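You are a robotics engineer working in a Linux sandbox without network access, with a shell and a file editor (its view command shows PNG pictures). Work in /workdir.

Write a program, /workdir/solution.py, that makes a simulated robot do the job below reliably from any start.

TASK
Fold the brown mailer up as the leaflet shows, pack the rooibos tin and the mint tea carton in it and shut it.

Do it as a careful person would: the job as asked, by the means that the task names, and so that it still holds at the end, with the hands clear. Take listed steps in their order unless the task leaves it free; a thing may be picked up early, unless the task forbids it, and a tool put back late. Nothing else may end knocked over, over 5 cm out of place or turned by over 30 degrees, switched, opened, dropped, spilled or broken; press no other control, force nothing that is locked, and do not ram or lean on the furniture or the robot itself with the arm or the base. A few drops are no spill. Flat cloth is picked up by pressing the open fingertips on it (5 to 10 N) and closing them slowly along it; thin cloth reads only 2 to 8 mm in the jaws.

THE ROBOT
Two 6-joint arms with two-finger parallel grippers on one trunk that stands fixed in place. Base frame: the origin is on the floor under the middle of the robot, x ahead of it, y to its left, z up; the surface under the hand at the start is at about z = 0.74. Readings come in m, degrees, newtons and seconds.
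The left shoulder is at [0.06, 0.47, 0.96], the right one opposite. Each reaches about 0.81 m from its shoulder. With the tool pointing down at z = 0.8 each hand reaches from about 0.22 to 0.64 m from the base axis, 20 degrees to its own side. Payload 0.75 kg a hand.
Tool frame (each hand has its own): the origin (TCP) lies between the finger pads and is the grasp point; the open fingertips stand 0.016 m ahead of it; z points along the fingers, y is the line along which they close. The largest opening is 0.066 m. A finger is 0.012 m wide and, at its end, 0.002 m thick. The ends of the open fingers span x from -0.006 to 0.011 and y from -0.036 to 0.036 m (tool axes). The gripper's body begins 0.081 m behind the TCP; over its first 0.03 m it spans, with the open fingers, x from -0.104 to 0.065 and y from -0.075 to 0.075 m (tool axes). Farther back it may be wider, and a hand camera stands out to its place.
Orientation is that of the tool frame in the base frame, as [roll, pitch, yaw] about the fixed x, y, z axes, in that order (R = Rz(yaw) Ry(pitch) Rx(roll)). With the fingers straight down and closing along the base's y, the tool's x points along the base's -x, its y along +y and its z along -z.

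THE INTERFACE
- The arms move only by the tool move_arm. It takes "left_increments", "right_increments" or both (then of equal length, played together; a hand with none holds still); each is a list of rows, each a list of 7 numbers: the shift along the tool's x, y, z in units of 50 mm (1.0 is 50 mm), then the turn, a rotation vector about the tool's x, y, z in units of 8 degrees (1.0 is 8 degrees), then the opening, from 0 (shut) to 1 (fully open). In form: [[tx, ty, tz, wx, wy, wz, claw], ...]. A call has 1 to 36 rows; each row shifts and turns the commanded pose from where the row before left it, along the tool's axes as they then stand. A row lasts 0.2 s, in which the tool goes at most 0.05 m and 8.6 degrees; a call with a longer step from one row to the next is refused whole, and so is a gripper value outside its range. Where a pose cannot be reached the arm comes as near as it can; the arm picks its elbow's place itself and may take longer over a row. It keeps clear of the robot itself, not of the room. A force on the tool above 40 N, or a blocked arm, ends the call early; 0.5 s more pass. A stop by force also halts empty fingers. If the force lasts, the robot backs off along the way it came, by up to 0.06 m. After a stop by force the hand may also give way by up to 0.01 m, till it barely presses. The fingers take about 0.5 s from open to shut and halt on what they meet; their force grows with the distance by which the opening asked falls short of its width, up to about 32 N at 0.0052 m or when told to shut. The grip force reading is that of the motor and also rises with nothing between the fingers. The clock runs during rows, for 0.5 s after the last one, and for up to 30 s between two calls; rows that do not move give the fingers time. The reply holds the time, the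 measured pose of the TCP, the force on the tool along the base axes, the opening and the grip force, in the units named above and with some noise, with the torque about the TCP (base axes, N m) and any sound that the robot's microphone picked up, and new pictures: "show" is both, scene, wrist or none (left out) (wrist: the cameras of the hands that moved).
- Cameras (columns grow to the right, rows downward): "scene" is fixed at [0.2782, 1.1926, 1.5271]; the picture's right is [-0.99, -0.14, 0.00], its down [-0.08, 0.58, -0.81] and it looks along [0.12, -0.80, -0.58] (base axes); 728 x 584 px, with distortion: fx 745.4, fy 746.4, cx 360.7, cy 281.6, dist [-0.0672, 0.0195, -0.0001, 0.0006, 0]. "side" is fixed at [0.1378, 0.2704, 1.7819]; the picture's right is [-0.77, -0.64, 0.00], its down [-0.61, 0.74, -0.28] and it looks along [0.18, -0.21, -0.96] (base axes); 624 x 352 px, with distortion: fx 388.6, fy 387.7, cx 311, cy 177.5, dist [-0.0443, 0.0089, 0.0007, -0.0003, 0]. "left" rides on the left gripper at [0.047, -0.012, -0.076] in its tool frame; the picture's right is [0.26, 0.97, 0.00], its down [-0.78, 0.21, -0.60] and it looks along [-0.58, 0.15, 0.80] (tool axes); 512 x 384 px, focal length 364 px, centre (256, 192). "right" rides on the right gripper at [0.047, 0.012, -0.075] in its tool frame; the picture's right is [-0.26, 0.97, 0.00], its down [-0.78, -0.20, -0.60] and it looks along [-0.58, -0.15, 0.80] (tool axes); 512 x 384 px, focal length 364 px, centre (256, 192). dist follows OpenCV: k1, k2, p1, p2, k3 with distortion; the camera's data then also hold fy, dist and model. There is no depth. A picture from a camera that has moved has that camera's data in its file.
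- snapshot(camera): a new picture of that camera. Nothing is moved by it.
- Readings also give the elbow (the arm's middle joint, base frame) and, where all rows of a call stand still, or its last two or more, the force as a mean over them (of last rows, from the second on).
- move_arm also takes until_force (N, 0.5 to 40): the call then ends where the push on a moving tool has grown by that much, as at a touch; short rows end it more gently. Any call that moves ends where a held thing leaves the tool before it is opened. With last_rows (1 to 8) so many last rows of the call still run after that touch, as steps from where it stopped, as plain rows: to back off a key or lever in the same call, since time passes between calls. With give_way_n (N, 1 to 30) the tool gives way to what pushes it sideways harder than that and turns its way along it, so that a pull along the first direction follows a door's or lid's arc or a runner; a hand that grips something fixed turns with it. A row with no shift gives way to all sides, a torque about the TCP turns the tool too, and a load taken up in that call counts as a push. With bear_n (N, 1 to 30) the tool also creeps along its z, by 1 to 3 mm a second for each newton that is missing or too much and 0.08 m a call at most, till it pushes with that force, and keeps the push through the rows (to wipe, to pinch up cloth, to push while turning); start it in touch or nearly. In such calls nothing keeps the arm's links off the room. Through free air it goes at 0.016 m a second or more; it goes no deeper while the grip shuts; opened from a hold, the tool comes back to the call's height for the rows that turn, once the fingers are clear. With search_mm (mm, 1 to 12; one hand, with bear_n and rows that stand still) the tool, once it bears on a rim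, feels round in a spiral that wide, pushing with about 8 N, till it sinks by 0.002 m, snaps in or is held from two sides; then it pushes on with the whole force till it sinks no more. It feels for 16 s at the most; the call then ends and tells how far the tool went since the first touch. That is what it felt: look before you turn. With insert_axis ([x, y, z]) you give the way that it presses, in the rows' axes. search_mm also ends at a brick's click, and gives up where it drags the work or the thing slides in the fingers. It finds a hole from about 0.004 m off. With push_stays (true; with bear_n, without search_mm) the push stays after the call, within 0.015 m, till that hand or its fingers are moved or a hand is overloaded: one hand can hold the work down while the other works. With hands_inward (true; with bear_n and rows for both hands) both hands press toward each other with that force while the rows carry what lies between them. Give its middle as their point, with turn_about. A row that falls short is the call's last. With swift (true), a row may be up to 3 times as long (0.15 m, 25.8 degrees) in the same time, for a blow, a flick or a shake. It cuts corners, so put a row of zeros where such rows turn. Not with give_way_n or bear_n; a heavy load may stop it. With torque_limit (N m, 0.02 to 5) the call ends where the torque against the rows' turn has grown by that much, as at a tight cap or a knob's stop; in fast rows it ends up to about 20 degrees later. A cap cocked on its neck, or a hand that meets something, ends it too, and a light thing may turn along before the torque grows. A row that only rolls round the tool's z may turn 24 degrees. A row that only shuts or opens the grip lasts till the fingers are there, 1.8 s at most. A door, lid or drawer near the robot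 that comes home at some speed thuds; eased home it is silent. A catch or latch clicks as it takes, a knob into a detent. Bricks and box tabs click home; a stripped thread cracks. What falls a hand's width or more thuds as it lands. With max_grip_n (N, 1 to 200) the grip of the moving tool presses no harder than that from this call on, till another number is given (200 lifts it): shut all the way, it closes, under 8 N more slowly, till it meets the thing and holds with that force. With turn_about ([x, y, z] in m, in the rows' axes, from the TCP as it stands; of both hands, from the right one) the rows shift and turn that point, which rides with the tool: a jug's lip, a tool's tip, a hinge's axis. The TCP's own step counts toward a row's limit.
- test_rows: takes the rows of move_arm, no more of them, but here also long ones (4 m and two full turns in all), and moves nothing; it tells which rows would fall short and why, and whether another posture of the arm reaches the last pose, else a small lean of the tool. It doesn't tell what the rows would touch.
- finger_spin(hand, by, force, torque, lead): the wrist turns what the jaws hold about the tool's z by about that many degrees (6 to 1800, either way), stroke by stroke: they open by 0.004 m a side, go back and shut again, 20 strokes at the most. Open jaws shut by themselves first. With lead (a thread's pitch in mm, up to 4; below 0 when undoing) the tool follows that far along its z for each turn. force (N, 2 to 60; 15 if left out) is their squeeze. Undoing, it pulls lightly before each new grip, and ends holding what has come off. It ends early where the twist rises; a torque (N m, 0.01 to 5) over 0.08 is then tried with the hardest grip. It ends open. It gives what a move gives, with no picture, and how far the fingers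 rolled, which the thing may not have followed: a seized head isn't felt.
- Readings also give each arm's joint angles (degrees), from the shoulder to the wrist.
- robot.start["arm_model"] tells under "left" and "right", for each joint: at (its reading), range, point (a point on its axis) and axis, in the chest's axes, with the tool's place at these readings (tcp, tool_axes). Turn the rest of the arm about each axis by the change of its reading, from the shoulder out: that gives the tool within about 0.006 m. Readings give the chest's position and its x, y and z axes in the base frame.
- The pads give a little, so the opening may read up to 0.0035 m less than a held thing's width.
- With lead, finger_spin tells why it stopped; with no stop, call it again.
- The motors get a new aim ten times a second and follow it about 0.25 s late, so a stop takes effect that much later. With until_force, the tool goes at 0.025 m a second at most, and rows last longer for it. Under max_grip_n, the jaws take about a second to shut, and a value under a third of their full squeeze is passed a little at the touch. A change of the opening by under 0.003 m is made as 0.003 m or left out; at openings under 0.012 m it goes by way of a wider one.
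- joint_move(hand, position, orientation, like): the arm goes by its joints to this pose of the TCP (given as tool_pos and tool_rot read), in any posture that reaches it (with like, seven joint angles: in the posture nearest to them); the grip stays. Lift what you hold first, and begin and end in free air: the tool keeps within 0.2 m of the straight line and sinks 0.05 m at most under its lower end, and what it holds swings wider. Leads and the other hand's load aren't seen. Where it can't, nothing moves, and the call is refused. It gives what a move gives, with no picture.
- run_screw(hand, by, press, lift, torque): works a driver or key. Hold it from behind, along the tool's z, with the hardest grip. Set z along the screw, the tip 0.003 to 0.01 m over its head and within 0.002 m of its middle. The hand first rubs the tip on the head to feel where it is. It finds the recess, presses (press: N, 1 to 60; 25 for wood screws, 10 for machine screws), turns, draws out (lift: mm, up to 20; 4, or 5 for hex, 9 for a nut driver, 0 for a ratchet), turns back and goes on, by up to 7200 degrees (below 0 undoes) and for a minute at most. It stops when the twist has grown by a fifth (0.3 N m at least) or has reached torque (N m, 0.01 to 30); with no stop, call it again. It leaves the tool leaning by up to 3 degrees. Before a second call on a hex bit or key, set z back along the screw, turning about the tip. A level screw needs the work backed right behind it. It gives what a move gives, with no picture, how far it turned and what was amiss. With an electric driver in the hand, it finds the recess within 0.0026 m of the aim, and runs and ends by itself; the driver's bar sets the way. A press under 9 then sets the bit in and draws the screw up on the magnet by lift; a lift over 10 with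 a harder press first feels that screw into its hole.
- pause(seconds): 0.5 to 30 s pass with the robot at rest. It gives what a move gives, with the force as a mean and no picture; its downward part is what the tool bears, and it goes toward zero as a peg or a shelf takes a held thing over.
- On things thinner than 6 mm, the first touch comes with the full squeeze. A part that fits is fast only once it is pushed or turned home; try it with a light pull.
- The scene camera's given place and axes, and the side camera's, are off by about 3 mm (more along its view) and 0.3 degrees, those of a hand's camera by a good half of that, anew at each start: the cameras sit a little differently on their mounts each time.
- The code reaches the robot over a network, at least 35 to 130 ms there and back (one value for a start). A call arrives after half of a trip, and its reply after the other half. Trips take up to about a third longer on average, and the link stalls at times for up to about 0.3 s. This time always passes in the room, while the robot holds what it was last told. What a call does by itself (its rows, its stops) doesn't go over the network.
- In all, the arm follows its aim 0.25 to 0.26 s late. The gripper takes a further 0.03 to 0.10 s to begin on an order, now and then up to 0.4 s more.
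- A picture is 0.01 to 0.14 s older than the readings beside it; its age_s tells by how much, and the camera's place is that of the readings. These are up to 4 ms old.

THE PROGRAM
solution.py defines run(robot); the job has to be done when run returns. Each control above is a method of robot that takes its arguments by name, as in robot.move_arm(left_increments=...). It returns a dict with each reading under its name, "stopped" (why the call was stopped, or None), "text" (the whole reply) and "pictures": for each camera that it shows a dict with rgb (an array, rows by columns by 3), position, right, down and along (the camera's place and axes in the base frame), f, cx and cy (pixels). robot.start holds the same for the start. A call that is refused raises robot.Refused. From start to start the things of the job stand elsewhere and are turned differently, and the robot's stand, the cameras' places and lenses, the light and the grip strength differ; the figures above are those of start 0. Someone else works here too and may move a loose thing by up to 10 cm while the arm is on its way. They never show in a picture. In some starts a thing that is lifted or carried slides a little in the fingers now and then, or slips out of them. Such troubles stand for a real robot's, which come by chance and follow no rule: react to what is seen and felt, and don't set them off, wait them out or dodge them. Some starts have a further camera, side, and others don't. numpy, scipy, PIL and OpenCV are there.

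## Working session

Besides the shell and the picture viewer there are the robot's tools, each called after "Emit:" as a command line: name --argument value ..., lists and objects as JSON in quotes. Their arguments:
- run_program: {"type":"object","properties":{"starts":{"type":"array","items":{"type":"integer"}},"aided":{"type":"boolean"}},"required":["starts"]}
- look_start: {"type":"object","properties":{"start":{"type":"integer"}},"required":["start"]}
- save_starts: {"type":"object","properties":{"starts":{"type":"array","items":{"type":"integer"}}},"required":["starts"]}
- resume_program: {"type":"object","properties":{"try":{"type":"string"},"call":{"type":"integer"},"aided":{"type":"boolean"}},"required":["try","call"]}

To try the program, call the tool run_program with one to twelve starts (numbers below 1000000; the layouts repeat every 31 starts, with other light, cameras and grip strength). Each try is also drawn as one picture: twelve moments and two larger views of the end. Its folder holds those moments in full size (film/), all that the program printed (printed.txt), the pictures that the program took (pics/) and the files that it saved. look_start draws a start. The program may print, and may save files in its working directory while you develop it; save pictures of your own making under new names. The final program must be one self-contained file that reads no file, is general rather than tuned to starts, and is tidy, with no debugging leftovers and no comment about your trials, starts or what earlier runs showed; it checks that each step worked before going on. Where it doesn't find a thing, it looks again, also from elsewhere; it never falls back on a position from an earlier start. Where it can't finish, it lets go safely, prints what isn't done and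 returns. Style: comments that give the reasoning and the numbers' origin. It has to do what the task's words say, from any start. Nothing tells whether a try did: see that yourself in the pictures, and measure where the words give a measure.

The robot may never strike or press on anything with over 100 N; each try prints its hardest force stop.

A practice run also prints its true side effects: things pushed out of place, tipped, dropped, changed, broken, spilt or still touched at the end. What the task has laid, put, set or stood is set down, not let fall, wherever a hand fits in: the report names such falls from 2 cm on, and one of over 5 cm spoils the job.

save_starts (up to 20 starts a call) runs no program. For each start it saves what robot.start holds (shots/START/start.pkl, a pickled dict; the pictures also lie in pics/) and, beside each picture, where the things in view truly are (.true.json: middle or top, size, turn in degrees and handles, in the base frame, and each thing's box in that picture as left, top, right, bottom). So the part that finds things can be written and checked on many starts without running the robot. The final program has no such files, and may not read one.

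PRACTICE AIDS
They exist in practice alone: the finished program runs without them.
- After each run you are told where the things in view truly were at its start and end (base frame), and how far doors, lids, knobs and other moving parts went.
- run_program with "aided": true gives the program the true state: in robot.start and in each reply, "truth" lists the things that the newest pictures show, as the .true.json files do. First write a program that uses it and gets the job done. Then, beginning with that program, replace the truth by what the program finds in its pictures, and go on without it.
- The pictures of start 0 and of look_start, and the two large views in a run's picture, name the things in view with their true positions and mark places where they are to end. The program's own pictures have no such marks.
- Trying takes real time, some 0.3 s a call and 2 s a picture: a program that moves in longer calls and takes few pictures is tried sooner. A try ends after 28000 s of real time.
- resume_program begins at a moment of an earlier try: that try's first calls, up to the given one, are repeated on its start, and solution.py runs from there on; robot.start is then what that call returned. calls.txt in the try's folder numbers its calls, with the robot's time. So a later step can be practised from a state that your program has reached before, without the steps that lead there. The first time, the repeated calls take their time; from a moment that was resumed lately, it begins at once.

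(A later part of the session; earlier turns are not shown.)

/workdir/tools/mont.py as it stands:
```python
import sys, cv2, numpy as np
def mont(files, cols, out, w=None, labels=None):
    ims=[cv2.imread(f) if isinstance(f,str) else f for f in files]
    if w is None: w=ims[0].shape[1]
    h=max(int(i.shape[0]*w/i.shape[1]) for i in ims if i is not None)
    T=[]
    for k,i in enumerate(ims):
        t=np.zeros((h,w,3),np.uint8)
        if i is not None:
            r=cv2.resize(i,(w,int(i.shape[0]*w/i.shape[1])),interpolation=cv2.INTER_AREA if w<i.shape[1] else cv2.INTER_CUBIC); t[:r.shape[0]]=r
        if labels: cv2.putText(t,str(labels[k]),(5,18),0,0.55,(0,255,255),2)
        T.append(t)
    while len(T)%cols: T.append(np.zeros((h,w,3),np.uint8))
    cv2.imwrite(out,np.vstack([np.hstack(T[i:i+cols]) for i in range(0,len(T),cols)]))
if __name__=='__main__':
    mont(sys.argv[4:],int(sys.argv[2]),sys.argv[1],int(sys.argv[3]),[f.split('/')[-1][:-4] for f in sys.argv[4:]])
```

View /workdir/tmp/a.png

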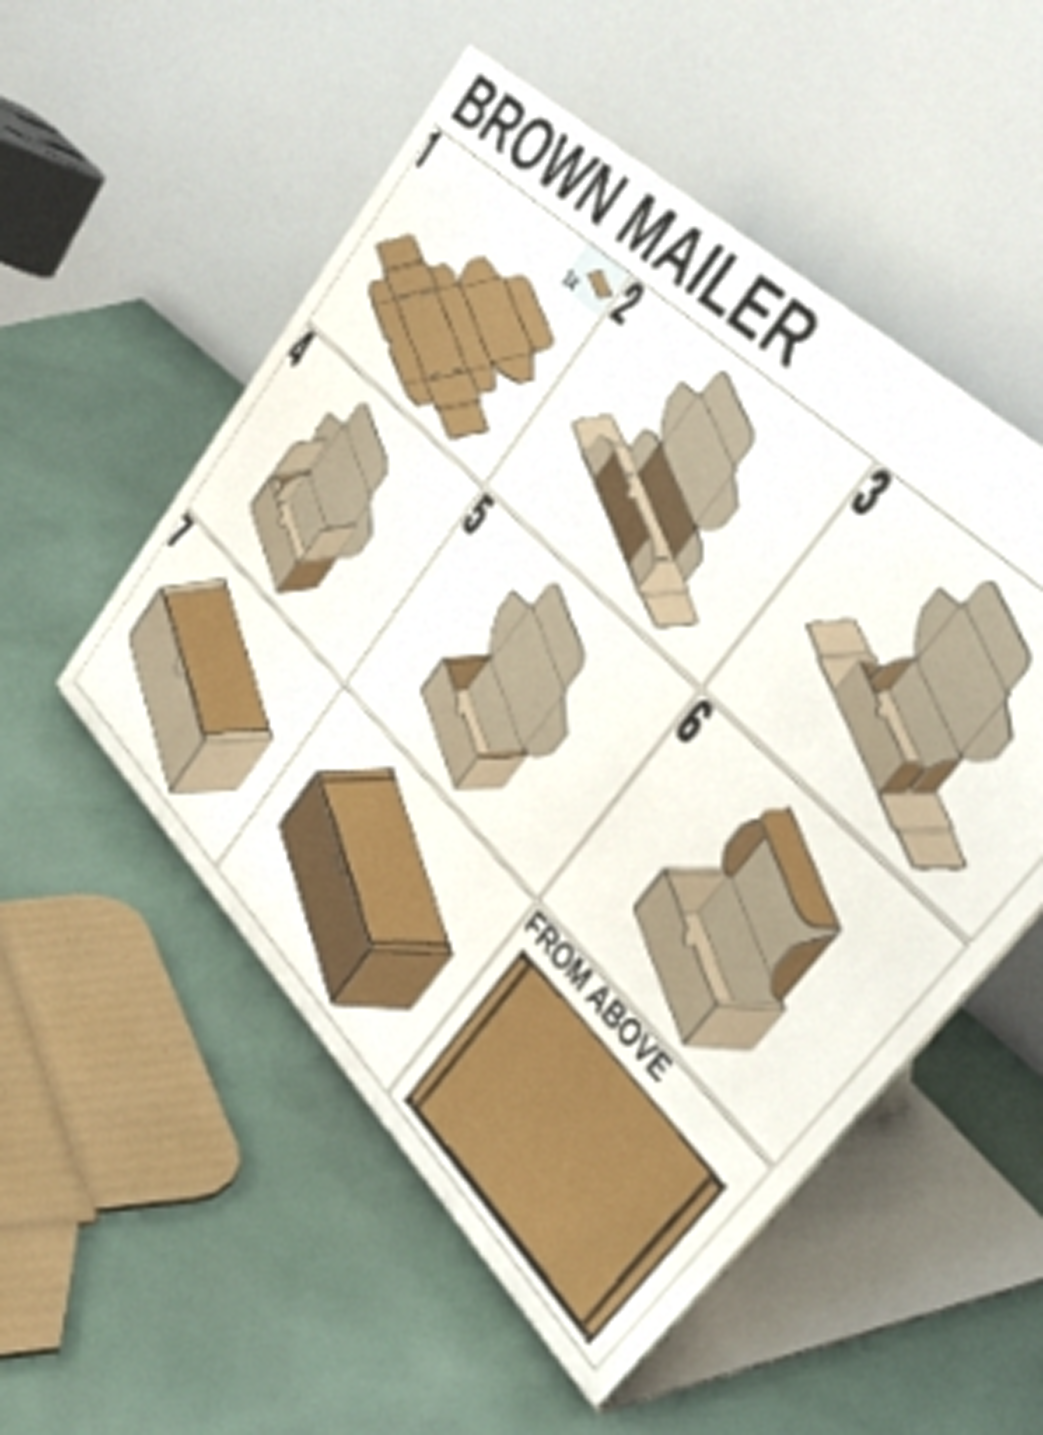

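View /workdir/tmp/b.png

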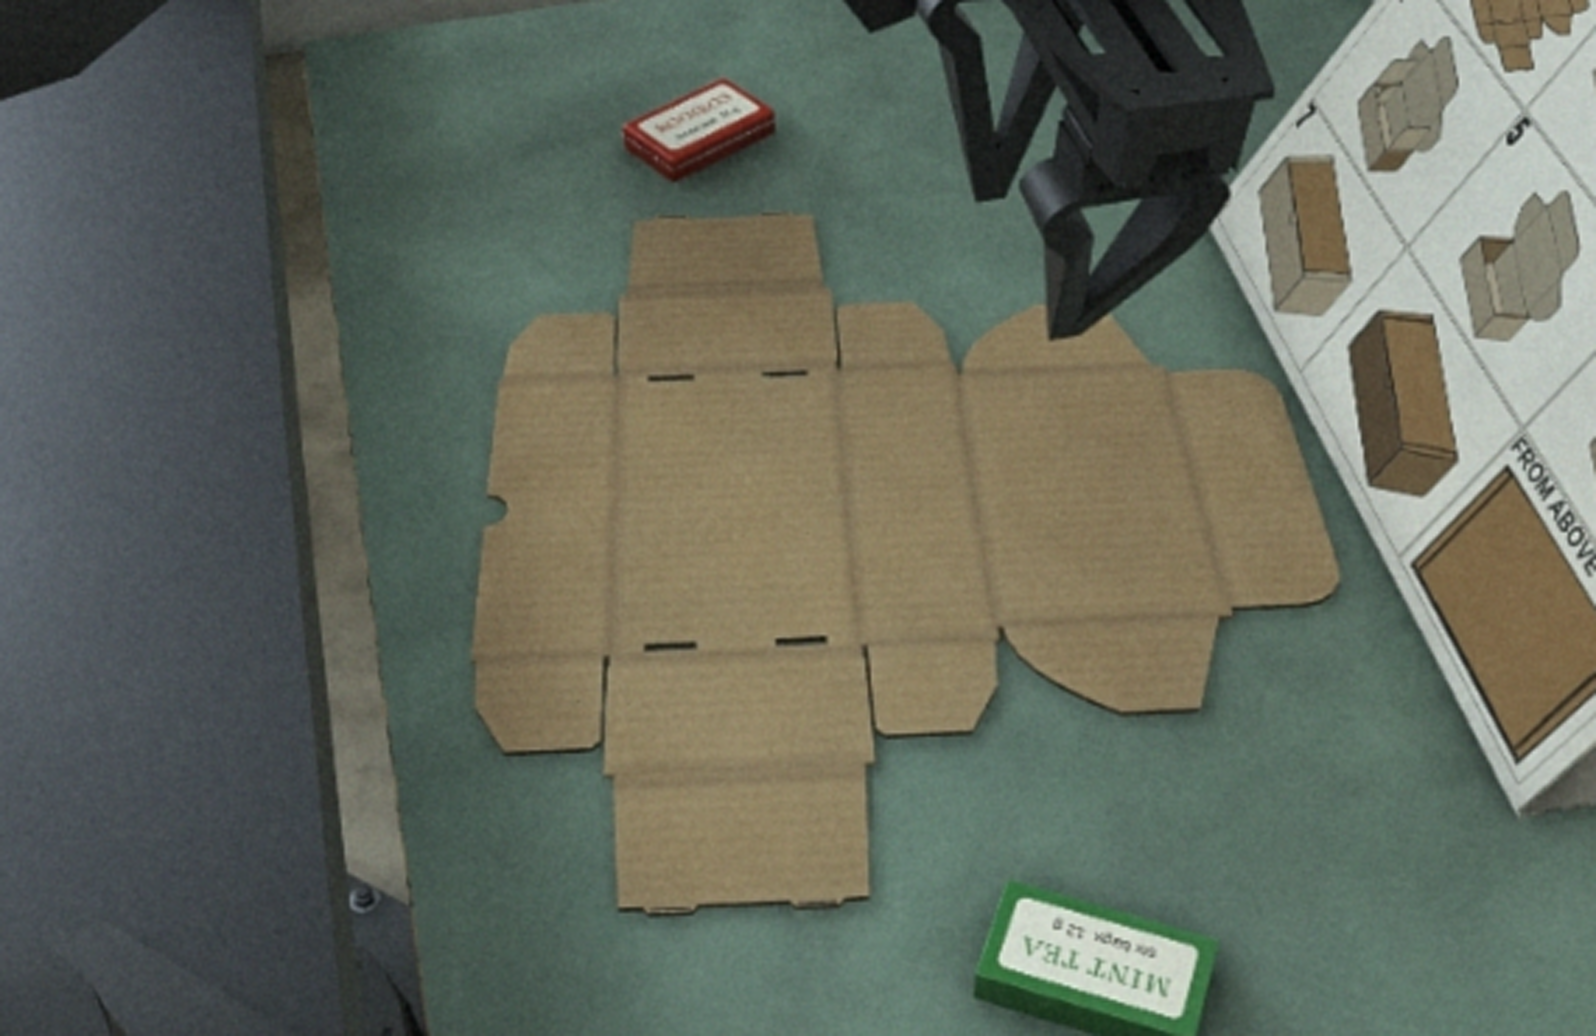

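```bash
cd /workdir; python3 -c "import mujoco; print(mujoco.__version__)"; python3 - <<'E'
import json,glob,pickle,numpy as np,collections
P=collections.defaultdict(list)
for i in range(31):
    T={}
    for f in glob.glob(f'shots/{i}/pics/*.true.json'):
        for t in json.load(open(f))['things']: T[t['name']]=t
    d=pickle.load(open(f'shots/{i}/start.pkl','rb'))
    m=T.get('brown mailer')
    if i>15: print(i,[ (k[:5],T[k].get('centre')[:2],T[k]['yaw']) for k in T if 'centre' in T[k] and 'size' in T[k]], d['pictures']['scene']['position'].round(2), list(d['pictures']), d['left_tool_pos'],d['right_tool_pos'])
    a=np.radians(m['yaw']+90); R=np.array([[np.cos(a),-np.sin(a)],[np.sin(a),np.cos(a)]])
    for k,t in T.items():
        if 'pivot' in t:
            f=lambda p:list(R.T@(np.array(p[:2])-m['centre'][:2]))
            P[k].append(f(t['pivot'])+f(t['centre'])+(f(t['handles'][0]) if 'handles' in t else [0,0])+t['shut_open']+[t['pivot'][2],t['now']])
for k in sorted(P): print(k[13:].ljust(20),len(P[k]),(np.mean(P[k],0)*[1e3,1e3,1e3,1e3,1e3,1e3,1,1,1e3,1]).round(1).tolist())
E
```

```text
3.10.0
16 [('brown', [0.327, -0.076], -75.0), ('rooib', [0.401, 0.263], 117.0), ('mint ', [0.439, -0.484], 57.0), ('thick', [0.355, -0.598], -90.0), ('thin ', [0.299, -0.598], -90.0)] [-0.39 -0.86  2.2 ] ['scene', 'right', 'left', 'side'] [0.2884, 0.0345, 1.0403] [0.4313, -0.3848, 1.0476]
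17 [('brown', [0.361, -0.008], -57.0), ('rooib', [0.352, 0.271], 124.0), ('mint ', [0.422, -0.3], -146.0)] [-0.07 -0.66  1.84] ['scene', 'right', 'left', 'side'] [0.3839, 0.1666, 0.9749] [0.3257, -0.1385, 1.0073]
18 [('brown', [0.304, -0.007], -88.0), ('rooib', [0.378, 0.31], -57.0), ('mint ', [0.396, -0.294], 32.0)] [ 0.3  -0.71  1.37] ['scene', 'right', 'left', 'side'] [0.3673, 0.2001, 1.0453] [0.3761, -0.1817, 0.9997]
19 [('brown', [0.344, -0.124], -110.0), ('rooib', [0.31, 0.145], -112.0), ('mint ', [0.455, -0.421], -29.0), ('thick', [0.355, -0.648], -90.0), ('thin ', [0.299, -0.648], -90.0)] [ 0.2  -1.14  1.59] ['scene', 'right', 'left', 'side'] [0.2897, -0.0107, 1.0379] [0.3528, -0.3914, 1.0146]
20 [('brown', [0.354, 0.12], -69.0), ('rooib', [0.436, 0.439], 22.0), ('mint ', [0.393, -0.224], 28.0)] [0.27 0.79 1.44] ['scene', 'right', 'left', 'side'] [0.404, 0.2848, 1.0354] [0.2878, -0.0328, 1.0452]
21 [('brown', [0.324, -0.055], -96.0), ('rooib', [0.338, 0.246], -173.0), ('mint ', [0.456, -0.327], -73.0)] [ 0.04 -0.46  1.62] ['scene', 'right', 'left', 'side'] [0.3344, 0.1187, 1.0456] [0.3646, -0.2671, 0.9891]
22 [('brown', [0.292, -0.039], -72.0), ('rooib', [0.452, 0.313], -122.0), ('mint ', [0.443, -0.437], 72.0), ('thick', [0.305, -0.548], -90.0)] [ 0.12 -0.85  1.35] ['scene', 'right', 'left', 'side'] [0.3401, 0.0994, 1.0275] [0.4556, -0.3326, 0.9995]
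23 [('brown', [0.354, 0.008], -88.0), ('rooib', [0.506, 0.273], -129.0), ('mint ', [0.276, -0.292], -69.0)] [0.24 0.68 1.44] ['scene', 'right', 'left', 'side'] [0.3219, 0.1488, 1.045] [0.3133, -0.1652, 1.0497]
24 [('brown', [0.327, -0.025], -120.0), ('rooib', [0.235, 0.39], -20.0), ('mint ', [0.335, -0.406], -157.0)] [0.7  0.57 1.56] ['scene', 'right', 'left', 'side'] [0.3389, 0.1015, 1.0457] [0.4377, -0.2721, 0.9864]
25 [('brown', [0.325, 0.105], -108.0), ('rooib', [0.403, 0.47], -167.0), ('mint ', [0.332, -0.321], 45.0)] [-0.01  1.2   2.1 ] ['scene', 'right', 'left', 'side'] [0.3479, 0.2322, 0.9937] [0.353, -0.0255, 0.9921]
26 [('brown', [0.36, -0.132], -98.0), ('rooib', [0.296, 0.188], 3.0), ('mint ', [0.542, -0.437], -166.0)] [-0.05 -0.76  1.93] ['scene', 'right', 'left', 'side'] [0.2867, 0.0421, 1.0397] [0.371, -0.3913, 0.9998]
27 [('brown', [0.271, 0.002], -65.0), ('rooib', [0.294, 0.313], 172.0), ('mint ', [0.477, -0.262], -79.0)] [0.26 0.75 1.41] ['scene', 'right', 'left', 'side'] [0.3254, 0.1402, 1.0446] [0.3312, -0.1257, 1.0423]
28 [('brown', [0.295, -0.032], -88.0), ('rooib', [0.349, 0.355], -101.0), ('mint ', [0.44, -0.235], -109.0)] [0.3  0.57 1.63] ['scene', 'right', 'left', 'side'] [0.3271, 0.1367, 1.0019] [0.3298, -0.1298, 1.0553]
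29 [('brown', [0.305, 0.089], -114.0), ('rooib', [0.305, 0.388], 151.0), ('mint ', [0.328, -0.229], -1.0)] [-0.26 -0.76  2.17] ['scene', 'right', 'left', 'side'] [0.4192, 0.3831, 1.0139] [0.2858, -0.0494, 1.0509]
30 [('brown', [0.377, -0.146], -103.0), ('rooib', [0.321, 0.265], 64.0), ('mint ', [0.473, -0.399], -134.0)] [-0.01 -1.03  1.62] ['scene', 'right', 'left', 'side'] [0.3533, 0.0207, 0.964] [0.3201, -0.2696, 1.0728]
back wall            28 [56.5, 0.1, 88.1, -0.1, 0.0, 0.0, 90.0, 0.0, 741.0, 0.0]
front wall           18 [-56.6, 0.0, -87.8, 0.3, 0.0, 0.0, 90.0, 0.0, 741.0, 0.0]
left back ear        29 [88.7, 94.9, 86.7, 120.0, 82.7, 139.4, 90.0, 0.0, 741.0, 0.0]
left front ear       20 [-88.9, 95.0, -86.7, 119.9, -82.8, 139.3, 90.0, 0.0, 741.0, 0.0]
left inner wall      30 [-0.1, 168.1, -0.1, 199.1, -0.1, 222.5, 90.0, 0.0, 741.0, 0.0]
left lid wing        16 [172.8, 87.0, 174.8, 110.3, 186.0, 133.1, 90.0, 0.0, 741.0, 0.0]
left outer wall      30 [-0.0, 98.4, -0.1, 130.0, 0.0, 0.0, 90.0, 0.0, 741.0, 0.0]
left wall top        30 [0.0, 161.4, -0.0, 164.9, 0.0, 0.0, 90.0, 0.0, 741.0, 0.0]
lid                  10 [119.5, 0.0, 174.5, -0.0, 0.0, 0.0, 90.0, 0.0, 741.0, 0.0]
right back ear       25 [88.6, -95.0, 86.5, -120.0, 82.8, -139.4, 90.0, 0.0, 741.0, 0.0]
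right front ear      21 [-88.8, -94.8, -86.8, -119.9, -82.7, -139.3, 90.0, 0.0, 741.0, 0.0]
right inner wall     29 [-0.1, -168.1, 0.0, -199.1, 0.0, -222.4, 90.0, 0.0, 741.0, 0.0]
right lid wing       18 [172.6, -87.1, 174.7, -110.4, 186.0, -133.1, 90.0, 0.0, 741.0, 0.0]
right outer wall     28 [-0.1, -98.2, -0.1, -130.0, 0.0, 0.0, 90.0, 0.0, 741.0, 0.0]
right wall top       30 [-0.1, -161.3, 0.0, -164.9, 0.0, 0.0, 90.0, 0.0, 741.0, 0.0]
tuck flap            4 [229.2, -0.5, 257.0, -0.6, 277.2, -0.7, 90.0, 0.0, 741.0, 0.0]
```

```bash
cd /workdir; cat > tools/geo.py <<'E'
import json,glob,pickle,numpy as np,cv2
def truth(i):
    T={}
    for f in glob.glob(f'/workdir/shots/{i}/pics/*.true.json'):
        for t in json.load(open(f))['things']: T[t['name']]=t
    return T
def start(i): return pickle.load(open(f'/workdir/shots/{i}/start.pkl','rb'))
def project(c,P):
    P=np.asarray(P,float); Q=(P-np.array(c['position']))@np.array([c['right'],c['down'],c['along']]).T
    x=Q[...,0]/Q[...,2]; y=Q[...,1]/Q[...,2]
    if 'dist' in c:
        k1,k2,p1,p2,k3=c['dist']; r=np.minimum(x*x+y*y,2); g=1+k1*r+k2*r*r+k3*r**3
        x,y=x*g+2*p1*x*y+p2*(r+2*x*x),y*g+p1*(r+2*y*y)+2*p2*x*y
    u=np.stack([x*c['f']+c['cx'],y*c.get('fy',c['f'])+c['cy']],-1)
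    u[Q[...,2]<=0]=-1e4
    return u
def rect(c,x0,x1,y0,y1,res,z=0.743,pose=(0,0,0)):
    X,Y=np.meshgrid(np.arange(x1,x0,-res),np.arange(y1,y0,-res),indexing='ij')
    a=pose[2]
    P=np.stack([pose[0]+X*np.cos(a)-Y*np.sin(a),pose[1]+X*np.sin(a)+Y*np.cos(a),X*0+z],-1)
    u=project(c,P).astype(np.float32)-0.5
    return cv2.remap(c['rgb'][...,::-1].copy(),u[...,0],u[...,1],cv2.INTER_CUBIC)
E
python3 - <<'E'
import sys; sys.path.insert(0,'/workdir/tools')
from geo import *; from mont import mont
ims=[]
for i in range(31):
    d=start(i); c=d['pictures'].get('side',d['pictures']['scene'])
    im=rect(c,0.05,0.85,-0.7,0.7,0.0035,0.74)
    for x in (0.2,0.4,0.6): cv2.line(im,(0,int((0.85-x)/.0035)),(8,int((0.85-x)/.0035)),(0,0,255),2)
    ims.append(im)
mont(ims,5,'/workdir/tmp/m.png',400,list(range(31)))
E
```

```text
(no output)
```

View /workdir/tmp/m.png

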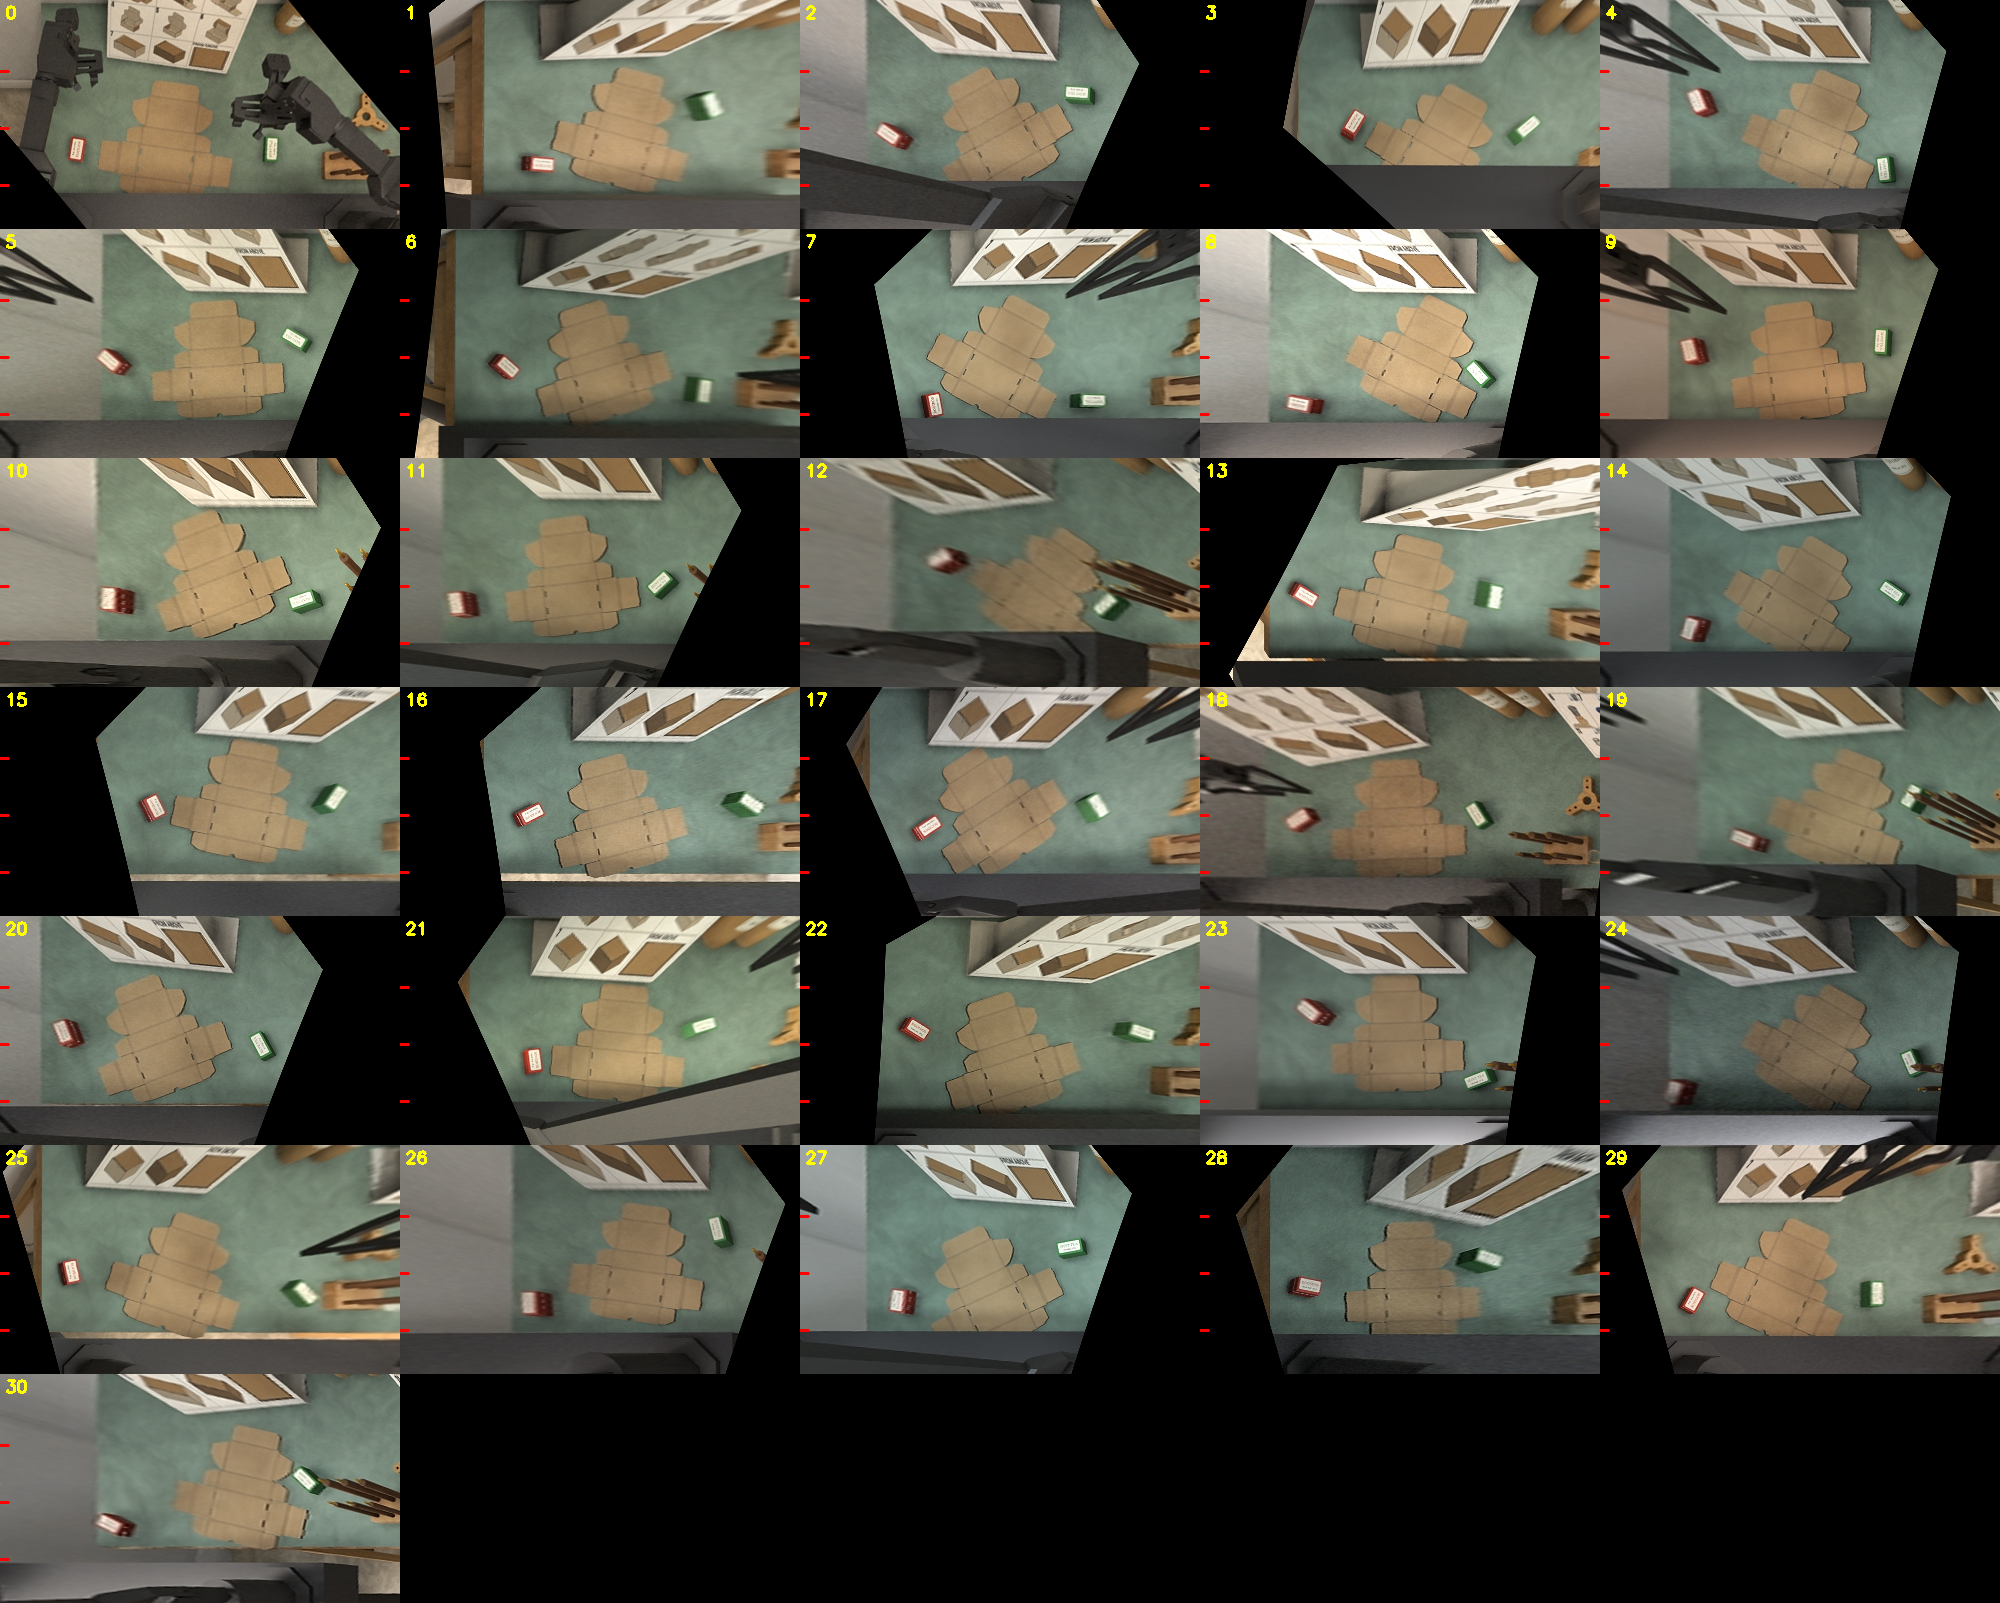

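```bash
cd /workdir; mkdir -p dev; cat > dev/base.py <<'E'
import numpy as np, cv2, pickle, time
from scipy.spatial.transform import Rotation as Rot, Slerp
np.set_printoptions(precision=4, suppress=True, linewidth=200)
SIDES=('left','right')
def pose(p,R):
    T=np.eye(4); T[:3,:3]=R; T[:3,3]=p; return T
def unit(v):
    v=np.asarray(v,float); return v/np.linalg.norm(v)
def frame(z,x=None,y=None):
    z=unit(z)
    if x is not None:
        x=unit(np.asarray(x,float)-z*np.dot(x,z)); y=np.cross(z,x)
    else:
        y=unit(np.asarray(y,float)-z*np.dot(y,z)); x=np.cross(y,z)
    return np.array([x,y,z]).T
def rv(axis,deg): return Rot.from_rotvec(unit(axis)*np.radians(deg)).as_matrix()
DOWN=frame([0,0,-1],x=[-1,0,0])
def read_pose(r,s): return pose(r[s+'_tool_pos'],Rot.from_euler('xyz',r[s+'_tool_rot'],degrees=True).as_matrix())
def between(A,B,t):
    w=Rot.from_matrix(A[:3,:3].T@B[:3,:3]).as_rotvec()
    return pose(A[:3,3]*(1-t)+B[:3,3]*t,A[:3,:3]@Rot.from_rotvec(w*t).as_matrix())
def gap(A,B):
    return np.linalg.norm(A[:3,3]-B[:3,3]),np.degrees(Rot.from_matrix(A[:3,:3].T@B[:3,:3]).magnitude())
def row(A,B,g):
    D=np.linalg.inv(A)@B
    return [*(D[:3,3]/0.05),*(np.degrees(Rot.from_matrix(D[:3,:3]).as_rotvec())/8),float(g)]
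class Bot:
    def __init__(s,robot):
        s.robot=robot; s.r=robot.start; s.n=0; s.log=[]
        s.cmd={h:read_pose(s.r,h) for h in SIDES}
        s.grip={h:min(1,round(s.r[h+'_gripper_width']/0.066,2)) for h in SIDES}
    def meas(s,h): return read_pose(s.r,h)
    def path(s,h,targets,g=None,v=0.04,w=7.5):
        out=[];A=s.cmd[h]; g=s.grip[h] if g is None else g
        for B in targets:
            d,a=gap(A,B); n=max(1,int(np.ceil(max(d/v,a/w))))
            out+=[(between(A,B,(k+1)/n),g) for k in range(n)]; A=B
        return out
    def play(s,left=None,right=None,tag='',**kw):
        P={h:list(p) for h,p in (('left',left),('right',right)) if p}
        n=max(map(len,P.values()))
        for h in P: P[h]+=[P[h][-1]]*(n-len(P[h]))
        for i in range(0,n,36):
            args=dict(kw)
            if i+36<n: args.pop('show',None)
            for h in P:
                rows=[]
                for B,g in P[h][i:i+36]:
                    rows.append(row(s.cmd[h],B,g)); s.cmd[h]=B; s.grip[h]=g
                args[h+'_increments']=rows
            s.r=s.robot.move_arm(**args); s.n+=1
            s.report(P,tag)
            if s.r['stopped']:
                for h in P: s.cmd[h]=s.meas(h)
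                break
        return s.r
    def report(s,P,tag=''):
        for h in P:
            M=s.meas(h); C=s.cmd[h]
            print(f"#{s.n} {tag} {h[0]} t={s.r['clock']:.1f} pos",(M[:3,3]*1e3).round(1),'err',((M[:3,3]-C[:3,3])*1e3).round(1),np.degrees(Rot.from_matrix(M[:3,:3]@C[:3,:3].T).as_rotvec()).round(1),'F',s.r[h+'_contact_force'],'w',s.r[h+'_gripper_width'],s.r['stopped'] or '')
        s.log.append(dict(tag=tag,r=s.r,cmd=dict(s.cmd)))
    def go(s,h,T,g=None,v=0.04,w=7.5,**kw):
        return s.play(**{h:s.path(h,T if isinstance(T,list) else [T],g,v,w)},**kw)
    def snap(s,cam,tag=''):
        r=s.robot.snapshot(camera=cam); s.n+=1; s.log.append(dict(tag=tag,r=r,cmd=dict(s.cmd))); return r
    def save(s): pickle.dump(s.log,open('log.pkl','wb'))
E
cat > dev/e1.py <<'E'
def run(robot):
    b=Bot(robot)
    try:
        b.play(left=b.path('left',[pose([0.33,0.12,0.93],DOWN)]),right=b.path('right',[pose([0.33,-0.12,0.93],DOWN)]),show='both')
        print(b.r['text']); print(b.r.keys())
        for k in range(2): b.go('left',b.cmd['left'])
        for d in ([0,0,0.003],[0,0,0.003],[0,0,-0.003],[0,0,-0.003],[0.003,0,0],[0.003,0,0],[-0.003,0,0],[-0.003,0,0],[0,0.003,0],[0,0.003,0],[0,-0.003,0],[0,-0.003,0]):
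            T=b.cmd['left'].copy(); T[:3,3]+=d; b.go('left',T,tag=str(d))
        # right hand looks at left hand
        Rr=frame([0,1,-0.1],x=[0,0,1])
        b.play(left=b.path('left',[pose([0.38,0.06,0.90],DOWN)]),right=b.path('right',[pose([0.38,-0.1,0.93],frame([0,0.6,-0.8],x=[0,-1,0]))]),show='both')
        print(b.r['text'])
        r=b.snap('side'); print(r.keys(), r['text'])
        b.go('left',pose([0.38,0.06,0.90],rv([0,0,1],90)@DOWN)); b.snap('right')
        b.go('left',b.cmd['left'],g=0);b.go('left',b.cmd['left'],g=0,show='both'); b.snap('right')
        print(b.r['text'])
        print(robot.test_rows(left_increments=[[0.5,0,0,0,0,0,0],[4,0,0,0,0,0,0]]))
    finally: b.save()
E
cat dev/base.py dev/e1.py > solution.py
```

```text
(no output)
```

Emit:
run_program --starts '[23]' --aided true

```text
start 23: the program ran to its end; ended at 23 s after 23 calls; force stops 0; side effects: none; picture: runs/003_start23/film.png
truly, at the start (base frame, m): brown mailer middle [0.354, 0.008, 0.741], turned -88.0 degrees; rooibos tin middle [0.506, 0.273, 0.749], turned -129.0 degrees; brown mailer inside top [0.358, 0.008, 0.743], turned -88.0 degrees; mint tea carton middle [0.276, -0.292, 0.749], turned -69.0 degrees; brown mailer left outer wall middle [0.351, 0.138, 0.741], turned to -0.0 degrees (shut 90.0, open 0.0); brown mailer left wall top middle [0.35, 0.173, 0.741], turned to 0.0 degrees (shut 90.0, open 0.0); brown mailer left inner wall middle [0.349, 0.207, 0.741], turned to 0.0 degrees (shut 90.0, open 0.0); brown mailer left front ear middle [0.265, 0.126, 0.741], turned to -0.0 degrees (shut 90.0, open 0.0); brown mailer right wall top middle [0.359, -0.156, 0.741], turned to 0.0 degrees (shut 90.0, open 0.0); brown mailer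 right front ear middle [0.271, -0.114, 0.741], turned to -0.0 degrees (shut 90.0, open 0.0); brown mailer right outer wall middle [0.358, -0.122, 0.741], turned to -0.0 degrees (shut 90.0, open 0.0); brown mailer right inner wall middle [0.36, -0.191, 0.741], turned to 0.0 degrees (shut 90.0, open 0.0); brown mailer left back ear middle [0.438, 0.131, 0.741], turned to 0.0 degrees (shut 90.0, open 0.0); brown mailer right back ear middle [0.444, -0.109, 0.741], turned to 0.0 degrees (shut 90.0, open 0.0); brown mailer front wall middle [0.267, 0.006, 0.741], turned to 0.0 degrees (shut 90.0, open 0.0); brown mailer back wall middle [0.443, 0.011, 0.741], turned to -0.0 degrees (shut 90.0, open 0.0)
truly, at the end (base frame, m): brown mailer middle [0.354, 0.008, 0.741], turned -88.0 degrees; rooibos tin middle [0.506, 0.273, 0.749], turned -129.0 degrees; brown mailer inside top [0.358, 0.008, 0.743], turned -88.0 degrees; mint tea carton middle [0.276, -0.292, 0.749], turned -69.0 degrees; brown mailer back wall middle [0.443, 0.011, 0.741], turned to -0.0 degrees (shut 90.0, open 0.0); brown mailer left outer wall middle [0.351, 0.138, 0.741], turned to -0.0 degrees (shut 90.0, open 0.0); brown mailer left back ear middle [0.438, 0.131, 0.741], turned to 0.0 degrees (shut 90.0, open 0.0); brown mailer left wall top middle [0.35, 0.173, 0.741], turned to 0.0 degrees (shut 90.0, open 0.0); brown mailer right outer wall middle [0.358, -0.122, 0.741], turned to -0.0 degrees (shut 90.0, open 0.0); brown mailer right back ear middle [0.444, -0.109, 0.741], turned to 0.0 degrees (shut 90.0, open 0.0); brown mailer right wall top middle [0.359, -0.156, 0.741], turned to 0.0 degrees (shut 90.0, open 0.0); brown mailer front wall middle [0.267, 0.006, 0.741], turned to 0.0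 degrees (shut 90.0, open 0.0); brown mailer left front ear middle [0.265, 0.126, 0.741], turned to -0.0 degrees (shut 90.0, open 0.0); brown mailer right inner wall middle [0.36, -0.191, 0.741], turned to 0.0 degrees (shut 90.0, open 0.0); brown mailer left inner wall middle [0.349, 0.207, 0.741], turned to 0.0 degrees (shut 90.0, open 0.0); brown mailer lid middle [0.529, 0.013, 0.741], turned to -0.0 degrees (shut 90.0, open 0.0)
truly, parts that move: brown mailer left outer wall turns from 90 (shut) to 0 (open) degrees: -0 at the start, -0 to -0 on the way, -0 at the end; brown mailer left wall top turns from 90 (shut) to 0 (open) degrees: 0 at the start, 0 to 0 on the way, 0 at the end; brown mailer left inner wall turns from 90 (shut) to 0 (open) degrees: 0 at the start, 0 to 0 on the way, 0 at the end; brown mailer left front ear turns from 90 (shut) to 0 (open) degrees: -0 at the start, -0 to -0 on the way, -0 at the end; brown mailer right wall top turns from 90 (shut) to 0 (open) degrees: 0 at the start, 0 to 0 on the way, 0 at the end; brown mailer right front ear turns from 90 (shut) to 0 (open) degrees: -0 at the start, -0 to -0 on the way, -0 at the end; brown mailer right outer wall turns from 90 (shut) to 0 (open) degrees: -0 at the start, -0 to -0 on the way, -0 at the end; brown mailer right inner wall turns from 90 (shut) to 0 (open) degrees: 0 at the start, 0 to 0 on the way, 0 at the end
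69.0, 'tilt': 0, 'foot_top_z': [0.74, 0.758]}, {'name': 'brown mailer back wall', 'centre': [0.443, 0.011, 0.741], 'moves': 'turns', 'axis': [0.03, -1.0, 0.0], 'pivot': [0.411, 0.01, 0.741], 'now': -0.0, 'shut_open': [90.0, 0.0]}, {'name': 'brown mailer left outer wall', 'centre': [0.351, 0.138, 0.741], 'moves': 'turns', 'axis': [1.0, 0.03, 0.0], 'pivot': [0.352, 0.107, 0.741], 'now': -0.0, 'shut_open': [90.0, 0.0]}, {'name': 'brown mailer left back ear', 'centre': [0.438, 0.131, 0.741], 'handles': [[0.433, 0.15, 0.741]], 'moves': 'turns', 'axis': [1.0, 0.03, 0.0], 'pivot': [0.441, 0.106, 0.741], 'now': 0.0, 'shut_open': [90.0, 0.0]}, {'name': 'brown mailer left wall top', 'centre': [0.35, 0.173, 0.741], 'moves': 'turns', 'axis': [1.0, 0.03, 0.0], 'pivot': [0.35, 0.17, 0.741], 'now': 0.0, 'shut_open': [90.0, 0.0]}, {'name': 'brown mailer right outer wall', 'centre': [0.358, -0.122, 0.741], 'moves': 'turns', 'axis': [-1.0, -0.03, 0.0], 'pivot': [0.357, -0.09, 0.741], 'now': -0.0, 'shut_open': [90.0, 0.0]}, {'name': 'brown mailer right back ear', 'centre': [0.444, -0.109, 0.741], 'handles': [[0.441, -0.129, 0.741]], 'moves': 'turns', 'axis': [-1.0, -0.03, 0.0], 'pivot': [0.446, -0.084, 0.741], 'now': 0.0, 'shut_open': [90.0, 0.0]}, {'name': 'brown mailer right wall top', 'centre': [0.359, -0.156, 0.741], 'moves': 'turns', 'axis': [-1.0, -0.03, 0.0], 'pivot': [0.359, -0.153, 0.741], 'now': 0.0, 'shut_open': [90.0, 0.0]}, {'name': 'brown mailer front wall', 'centre': [0.267, 0.006, 0.741], 'moves': 'turns', 'axis': [-0.03, 1.0, 0.0], 'pivot': [0.298, 0.007, 0.741], 'now': 0.0, 'shut_open': [90.0, 0.0]}, {'name': 'brown mailer left front ear', 'centre': [0.265, 0.126, 0.741], 'handles': [[0.268, 0.146, 0.741]], 'moves': 'turns', 'axis': [1.0, 0.03, 0.0], 'pivot': [0.263, 0.101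, 0.741], 'now': -0.0, 'shut_open': [90.0, 0.0]}, {'name': 'brown mailer right inner wall', 'centre': [0.36, -0.191, 0.741], 'handles': [[0.36, -0.214, 0.741]], 'moves': 'turns', 'axis': [-1.0, -0.03, 0.0], 'pivot': [0.359, -0.16, 0.741], 'now': 0.0, 'shut_open': [90.0, 0.0]}, {'name': 'brown mailer left inner wall', 'centre': [0.349, 0.207, 0.741], 'handles': [[0.349, 0.231, 0.741]], 'moves': 'turns', 'axis': [1.0, 0.03, 0.0], 'pivot': [0.35, 0.176, 0.741], 'now': 0.0, 'shut_open': [90.0, 0.0]}, {'name': 'brown mailer lid', 'centre': [0.529, 0.013, 0.741], 'moves': 'turns', 'axis': [0.03, -1.0, 0.0], 'pivot': [0.474, 0.012, 0.741], 'now': -0.0, 'shut_open': [90.0, 0.0]}], 'pictures': {}}
```

```bash
cd /workdir; ls runs/003_start23 runs/003_start23/pics | head -60; cut -c1-260 runs/003_start23/printed.txt | grep -v -e '^chest' -e elbow | head -70; head -5 runs/003_start23/calls.txt | cut -c1-200
```

```text
runs/003_start23:
calls.txt
film
film.png
log.pkl
pics
printed.txt
solution.py

runs/003_start23/pics:
000_left.json
000_left.png
000_right.json
000_right.png
000_scene.json
000_scene.png
000_side.json
000_side.png
001_left.json
001_left.png
001_right.json
001_right.png
001_scene.json
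001_scene.png
018_left.json
018_left.png
018_right.json
018_right.png
018_scene.json
018_scene.png
019_side.json
019_side.png
021_right.json
021_right.png
023_left.json
023_left.png
023_scene.json
023_scene.png
024_right.json
024_right.png
#1  l t=1.5 pos [330.8 120.3 938.4] err [0.8 0.3 8.4] [-0.6 -0.6  0.1] F [2.0, -0.8, 3.9] w 0.066 
#1  r t=1.5 pos [ 330.9 -120.2  937.2] err [ 0.9 -0.2  7.2] [ 0.2 -0.4  0.2] F [1.7, 0.6, 3.5] w 0.066 
clock: 1.5
left_tool_pos: [0.3308, 0.1203, 0.9384]
left_tool_rot: [-179.4, 0.6, -179.9]
left_contact_force: [2.0, -0.8, 3.9]
left_moment: [0.17, 0.2, 0.01]
left_gripper_width: 0.066
left_grasp_force: 0.1
left_joint angles: [52.3, 18.6, 0.0, 88.2, -0.1, 72.3, 52.3]
right_tool_pos: [0.3309, -0.1202, 0.9372]
right_tool_rot: [179.8, 0.4, -179.8]
right_contact_force: [1.7, 0.6, 3.5]
right_moment: [-0.25, 0.14, 0.06]
right_gripper_width: 0.066
right_grasp_force: 0.1
right_joint angles: [52.3, 19.0, 0.0, 87.9, -0.1, 72.7, 52.1]
left joints allow a turn about the tool's z of: [220.0, -120.0]
right joints allow a turn about the tool's z of: [120.0, -220.0]
#2  l t=2.4 pos [330.7 120.4 938. ] err [0.7 0.4 8. ] [-0.6 -0.6  0.1] F [1.8, -2.7, 4.1] w 0.066 
#3  l t=3.2 pos [330.9 120.4 938. ] err [0.9 0.4 8. ] [-0.5 -0.6 -0. ] F [1.5, -0.5, 3.9] w 0.066 
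#4 [0, 0, 0.003] l t=4.0 pos [330.6 120.5 937.8] err [0.6 0.5 4.8] [-0.5 -0.5  0.1] F [-3.6, 7.2, 0.5] w 0.066 
#5 [0, 0, 0.003] l t=4.9 pos [329.2 121.7 937.8] err [-0.8  1.7  1.8] [-0.1 -0.2  0.1] F [-7.0, 8.0, -3.2] w 0.066 
#6 [0, 0, -0.003] l t=5.8 pos [329.5 121.3 938.1] err [-0.5  1.3  5.1] [-0.2 -0.3 -0. ] F [-1.1, 2.7, 1.8] w 0.066 
#7 [0, 0, -0.003] l t=6.6 pos [330.1 120.3 937.2] err [0.1 0.3 7.2] [-0.4 -0.5 -0. ] F [0.4, 1.3, 3.8] w 0.066 
#8 [0.003, 0, 0] l t=7.5 pos [330.3 120.2 935.2] err [-2.7  0.2  5.2] [-0.2 -0.3 -0. ] F [-5.0, 5.6, 1.6] w 0.066 
#9 [0.003, 0, 0] l t=8.3 pos [333.9 120.3 933.6] err [-2.1  0.3  3.6] [-0.2 -0.3 -0. ] F [-6.9, 9.5, -2.0] w 0.066 
#10 [-0.003, 0, 0] l t=9.2 pos [333.9 120.1 933.6] err [0.9 0.1 3.6] [-0.2 -0.3  0.1] F [-0.3, 0.4, 2.2] w 0.066 
#11 [-0.003, 0, 0] l t=10.0 pos [331.9 120.1 932.2] err [1.9 0.1 2.2] [ 0.  -0.2  0.1] F [4.4, -4.6, 2.1] w 0.066 
#12 [0, 0.003, 0] l t=10.8 pos [330.7 121.8 929.3] err [ 0.7 -1.2 -0.7] [0.2 0.  0. ] F [5.5, -6.3, 2.3] w 0.066 
#13 [0, 0.003, 0] l t=11.7 pos [329.1 123.9 925.9] err [-0.9 -2.1 -4.1] [ 0.6  0.3 -0. ] F [5.1, -8.7, 1.2] w 0.066 
#14 [0, -0.003, 0] l t=12.6 pos [329.  124.  925.8] err [-1.   1.  -4.2] [ 0.6  0.3 -0. ] F [-0.9, 1.2, -2.6] w 0.066 
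#15 [0, -0.003, 0] l t=13.4 pos [330.2 122.4 928. ] err [ 0.2  2.4 -2. ] [0.3 0.  0.1] F [-4.4, 7.0, -3.1] w 0.066 
#16  l t=16.9 pos [379.3  58.9 903.3] err [-0.7 -1.1  3.3] [-0.2 -0.3  0.1] F [-9.0, 12.0, -1.3] w 0.066 
#16  r t=16.9 pos [ 378.4 -100.2  932.7] err [-1.6 -0.2  2.7] [0.  0.  0.1] F [-4.6, -3.3, 0.9] w 0.066 
clock: 16.9
left_tool_pos: [0.3793, 0.0589, 0.9033]
left_tool_rot: [-179.8, 0.3, -179.9]
left_contact_force: [-9.0, 12.0, -1.3]
left_moment: [-0.27, -0.17, 0.05]
left_gripper_width: 0.066
left_grasp_force: 0.1
left_joint angles: [52.2, 36.4, 0.0, 65.7, -0.1, 77.6, 52.3]
right_tool_pos: [0.3784, -0.1002, 0.9327]
right_tool_rot: [-180.0, 36.9, -89.9]
right_contact_force: [-4.6, -3.3, 0.9]
right_moment: [-0.11, 0.01, 0.06]
right_gripper_width: 0.066
right_grasp_force: 0.1
right_joint angles: [38.1, 15.9, 0.0, 101.7, 41.3, 45.7, -77.3]
left joints allow a turn about the tool's z of: [220.0, -120.0]
right joints allow a turn about the tool's z of: [250.0, -90.0]
dict_keys(['stopped', 'text', 'taken', 'truth', 'pictures']) taken
#18  l t=20.1 pos [379.8  59.9 903. ] err [-0.2 -0.1  3. ] [-0.1 -0.2 -0.3] F [-9.9, 12.6, -2.0] w 0.066 
#20  l t=21.5 pos [380.   59.8 903.1] err [ 0.  -0.2  3.1] [-0.1 -0.2 -0.2] F [-5.1, 6.1, 0.9] w 0.0 
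#21  l t=22.3 pos [380.1  59.8 903.1] err [ 0.1 -0.2  3.1] [-0.1 -0.2 -0.2] F [-5.0, 6.5, 0.5] w 0.0 
clock: 22.3
left_tool_pos: [0.3801, 0.0598, 0.9031]
left_tool_rot: [-179.8, -0.1, -90.2]
left_contact_force: [-5.0, 6.5, 0.5]
left_mean force: [-4.75, 6.1, 0.56]
left_moment: [0.16, 0.07, 0.02]
left_gripper_width: 0.0
left_grasp_force: 19.6
left_joint angles: [52.1, 36.5, 0.0, 65.6, -0.1, 77.7, 141.9]
right_tool_pos: [0.379, -0.0997, 0.9331]
right_tool_rot: [180.0, 37.0, -89.9]
right_contact_force: [-1.8, -2.0, 2.7]
right_mean force: [-2.24, -1.9, 1.82]
right_moment: [-0.09, 0.16, 0.16]
1 1.5 s move_arm
2 2.4 s move_arm
3 3.2 s move_arm
4 4.0 s move_arm
5 4.9 s move_arm
```

```bash
cd /workdir; R=runs/003_start23/pics; python3 tools/mont.py tmp/m.png 3 640 $R/001_left.png $R/001_right.png $R/018_right.png $R/021_right.png $R/024_right.png $R/023_left.png $R/018_scene.png $R/023_scene.png $R/019_side.png; tail -3 runs/003_start23/printed.txt | cut -c1-400; cd tmp; MUJOCO_GL=osmesa python3 -c "
import mujoco
m=mujoco.MjModel.from_xml_string('<mujoco><worldbody><geom size=\"1\"/></worldbody></mujoco>');r=mujoco.Renderer(m);print('gl ok')" 2>&1 | tail -1
```

```text
chest position: [-0.0001, 0.0001, 0.9599]
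chest axes: [[1.0, 0.0, 0.0], [0.0, 1.0, 0.0], [0.0, 0.0, 1.0]]
{'stopped': None, 'text': 'left hand would fall short: row 2 (row 2: the arm is stretched; short by 0.141 m and 0.0 degrees; no clear posture reaches the last pose from here)', 'left hand would fall short': 'row 2 (row 2: the arm is stretched; short by 0.141 m and 0.0 degrees; no clear posture reaches the last pose from here)', 'truth': [{'name': 'brown mailer', 'centre': [0.354, 0.008, 0.741], 's
AttributeError: 'NoneType' object has no attribute 'glGetError'
```

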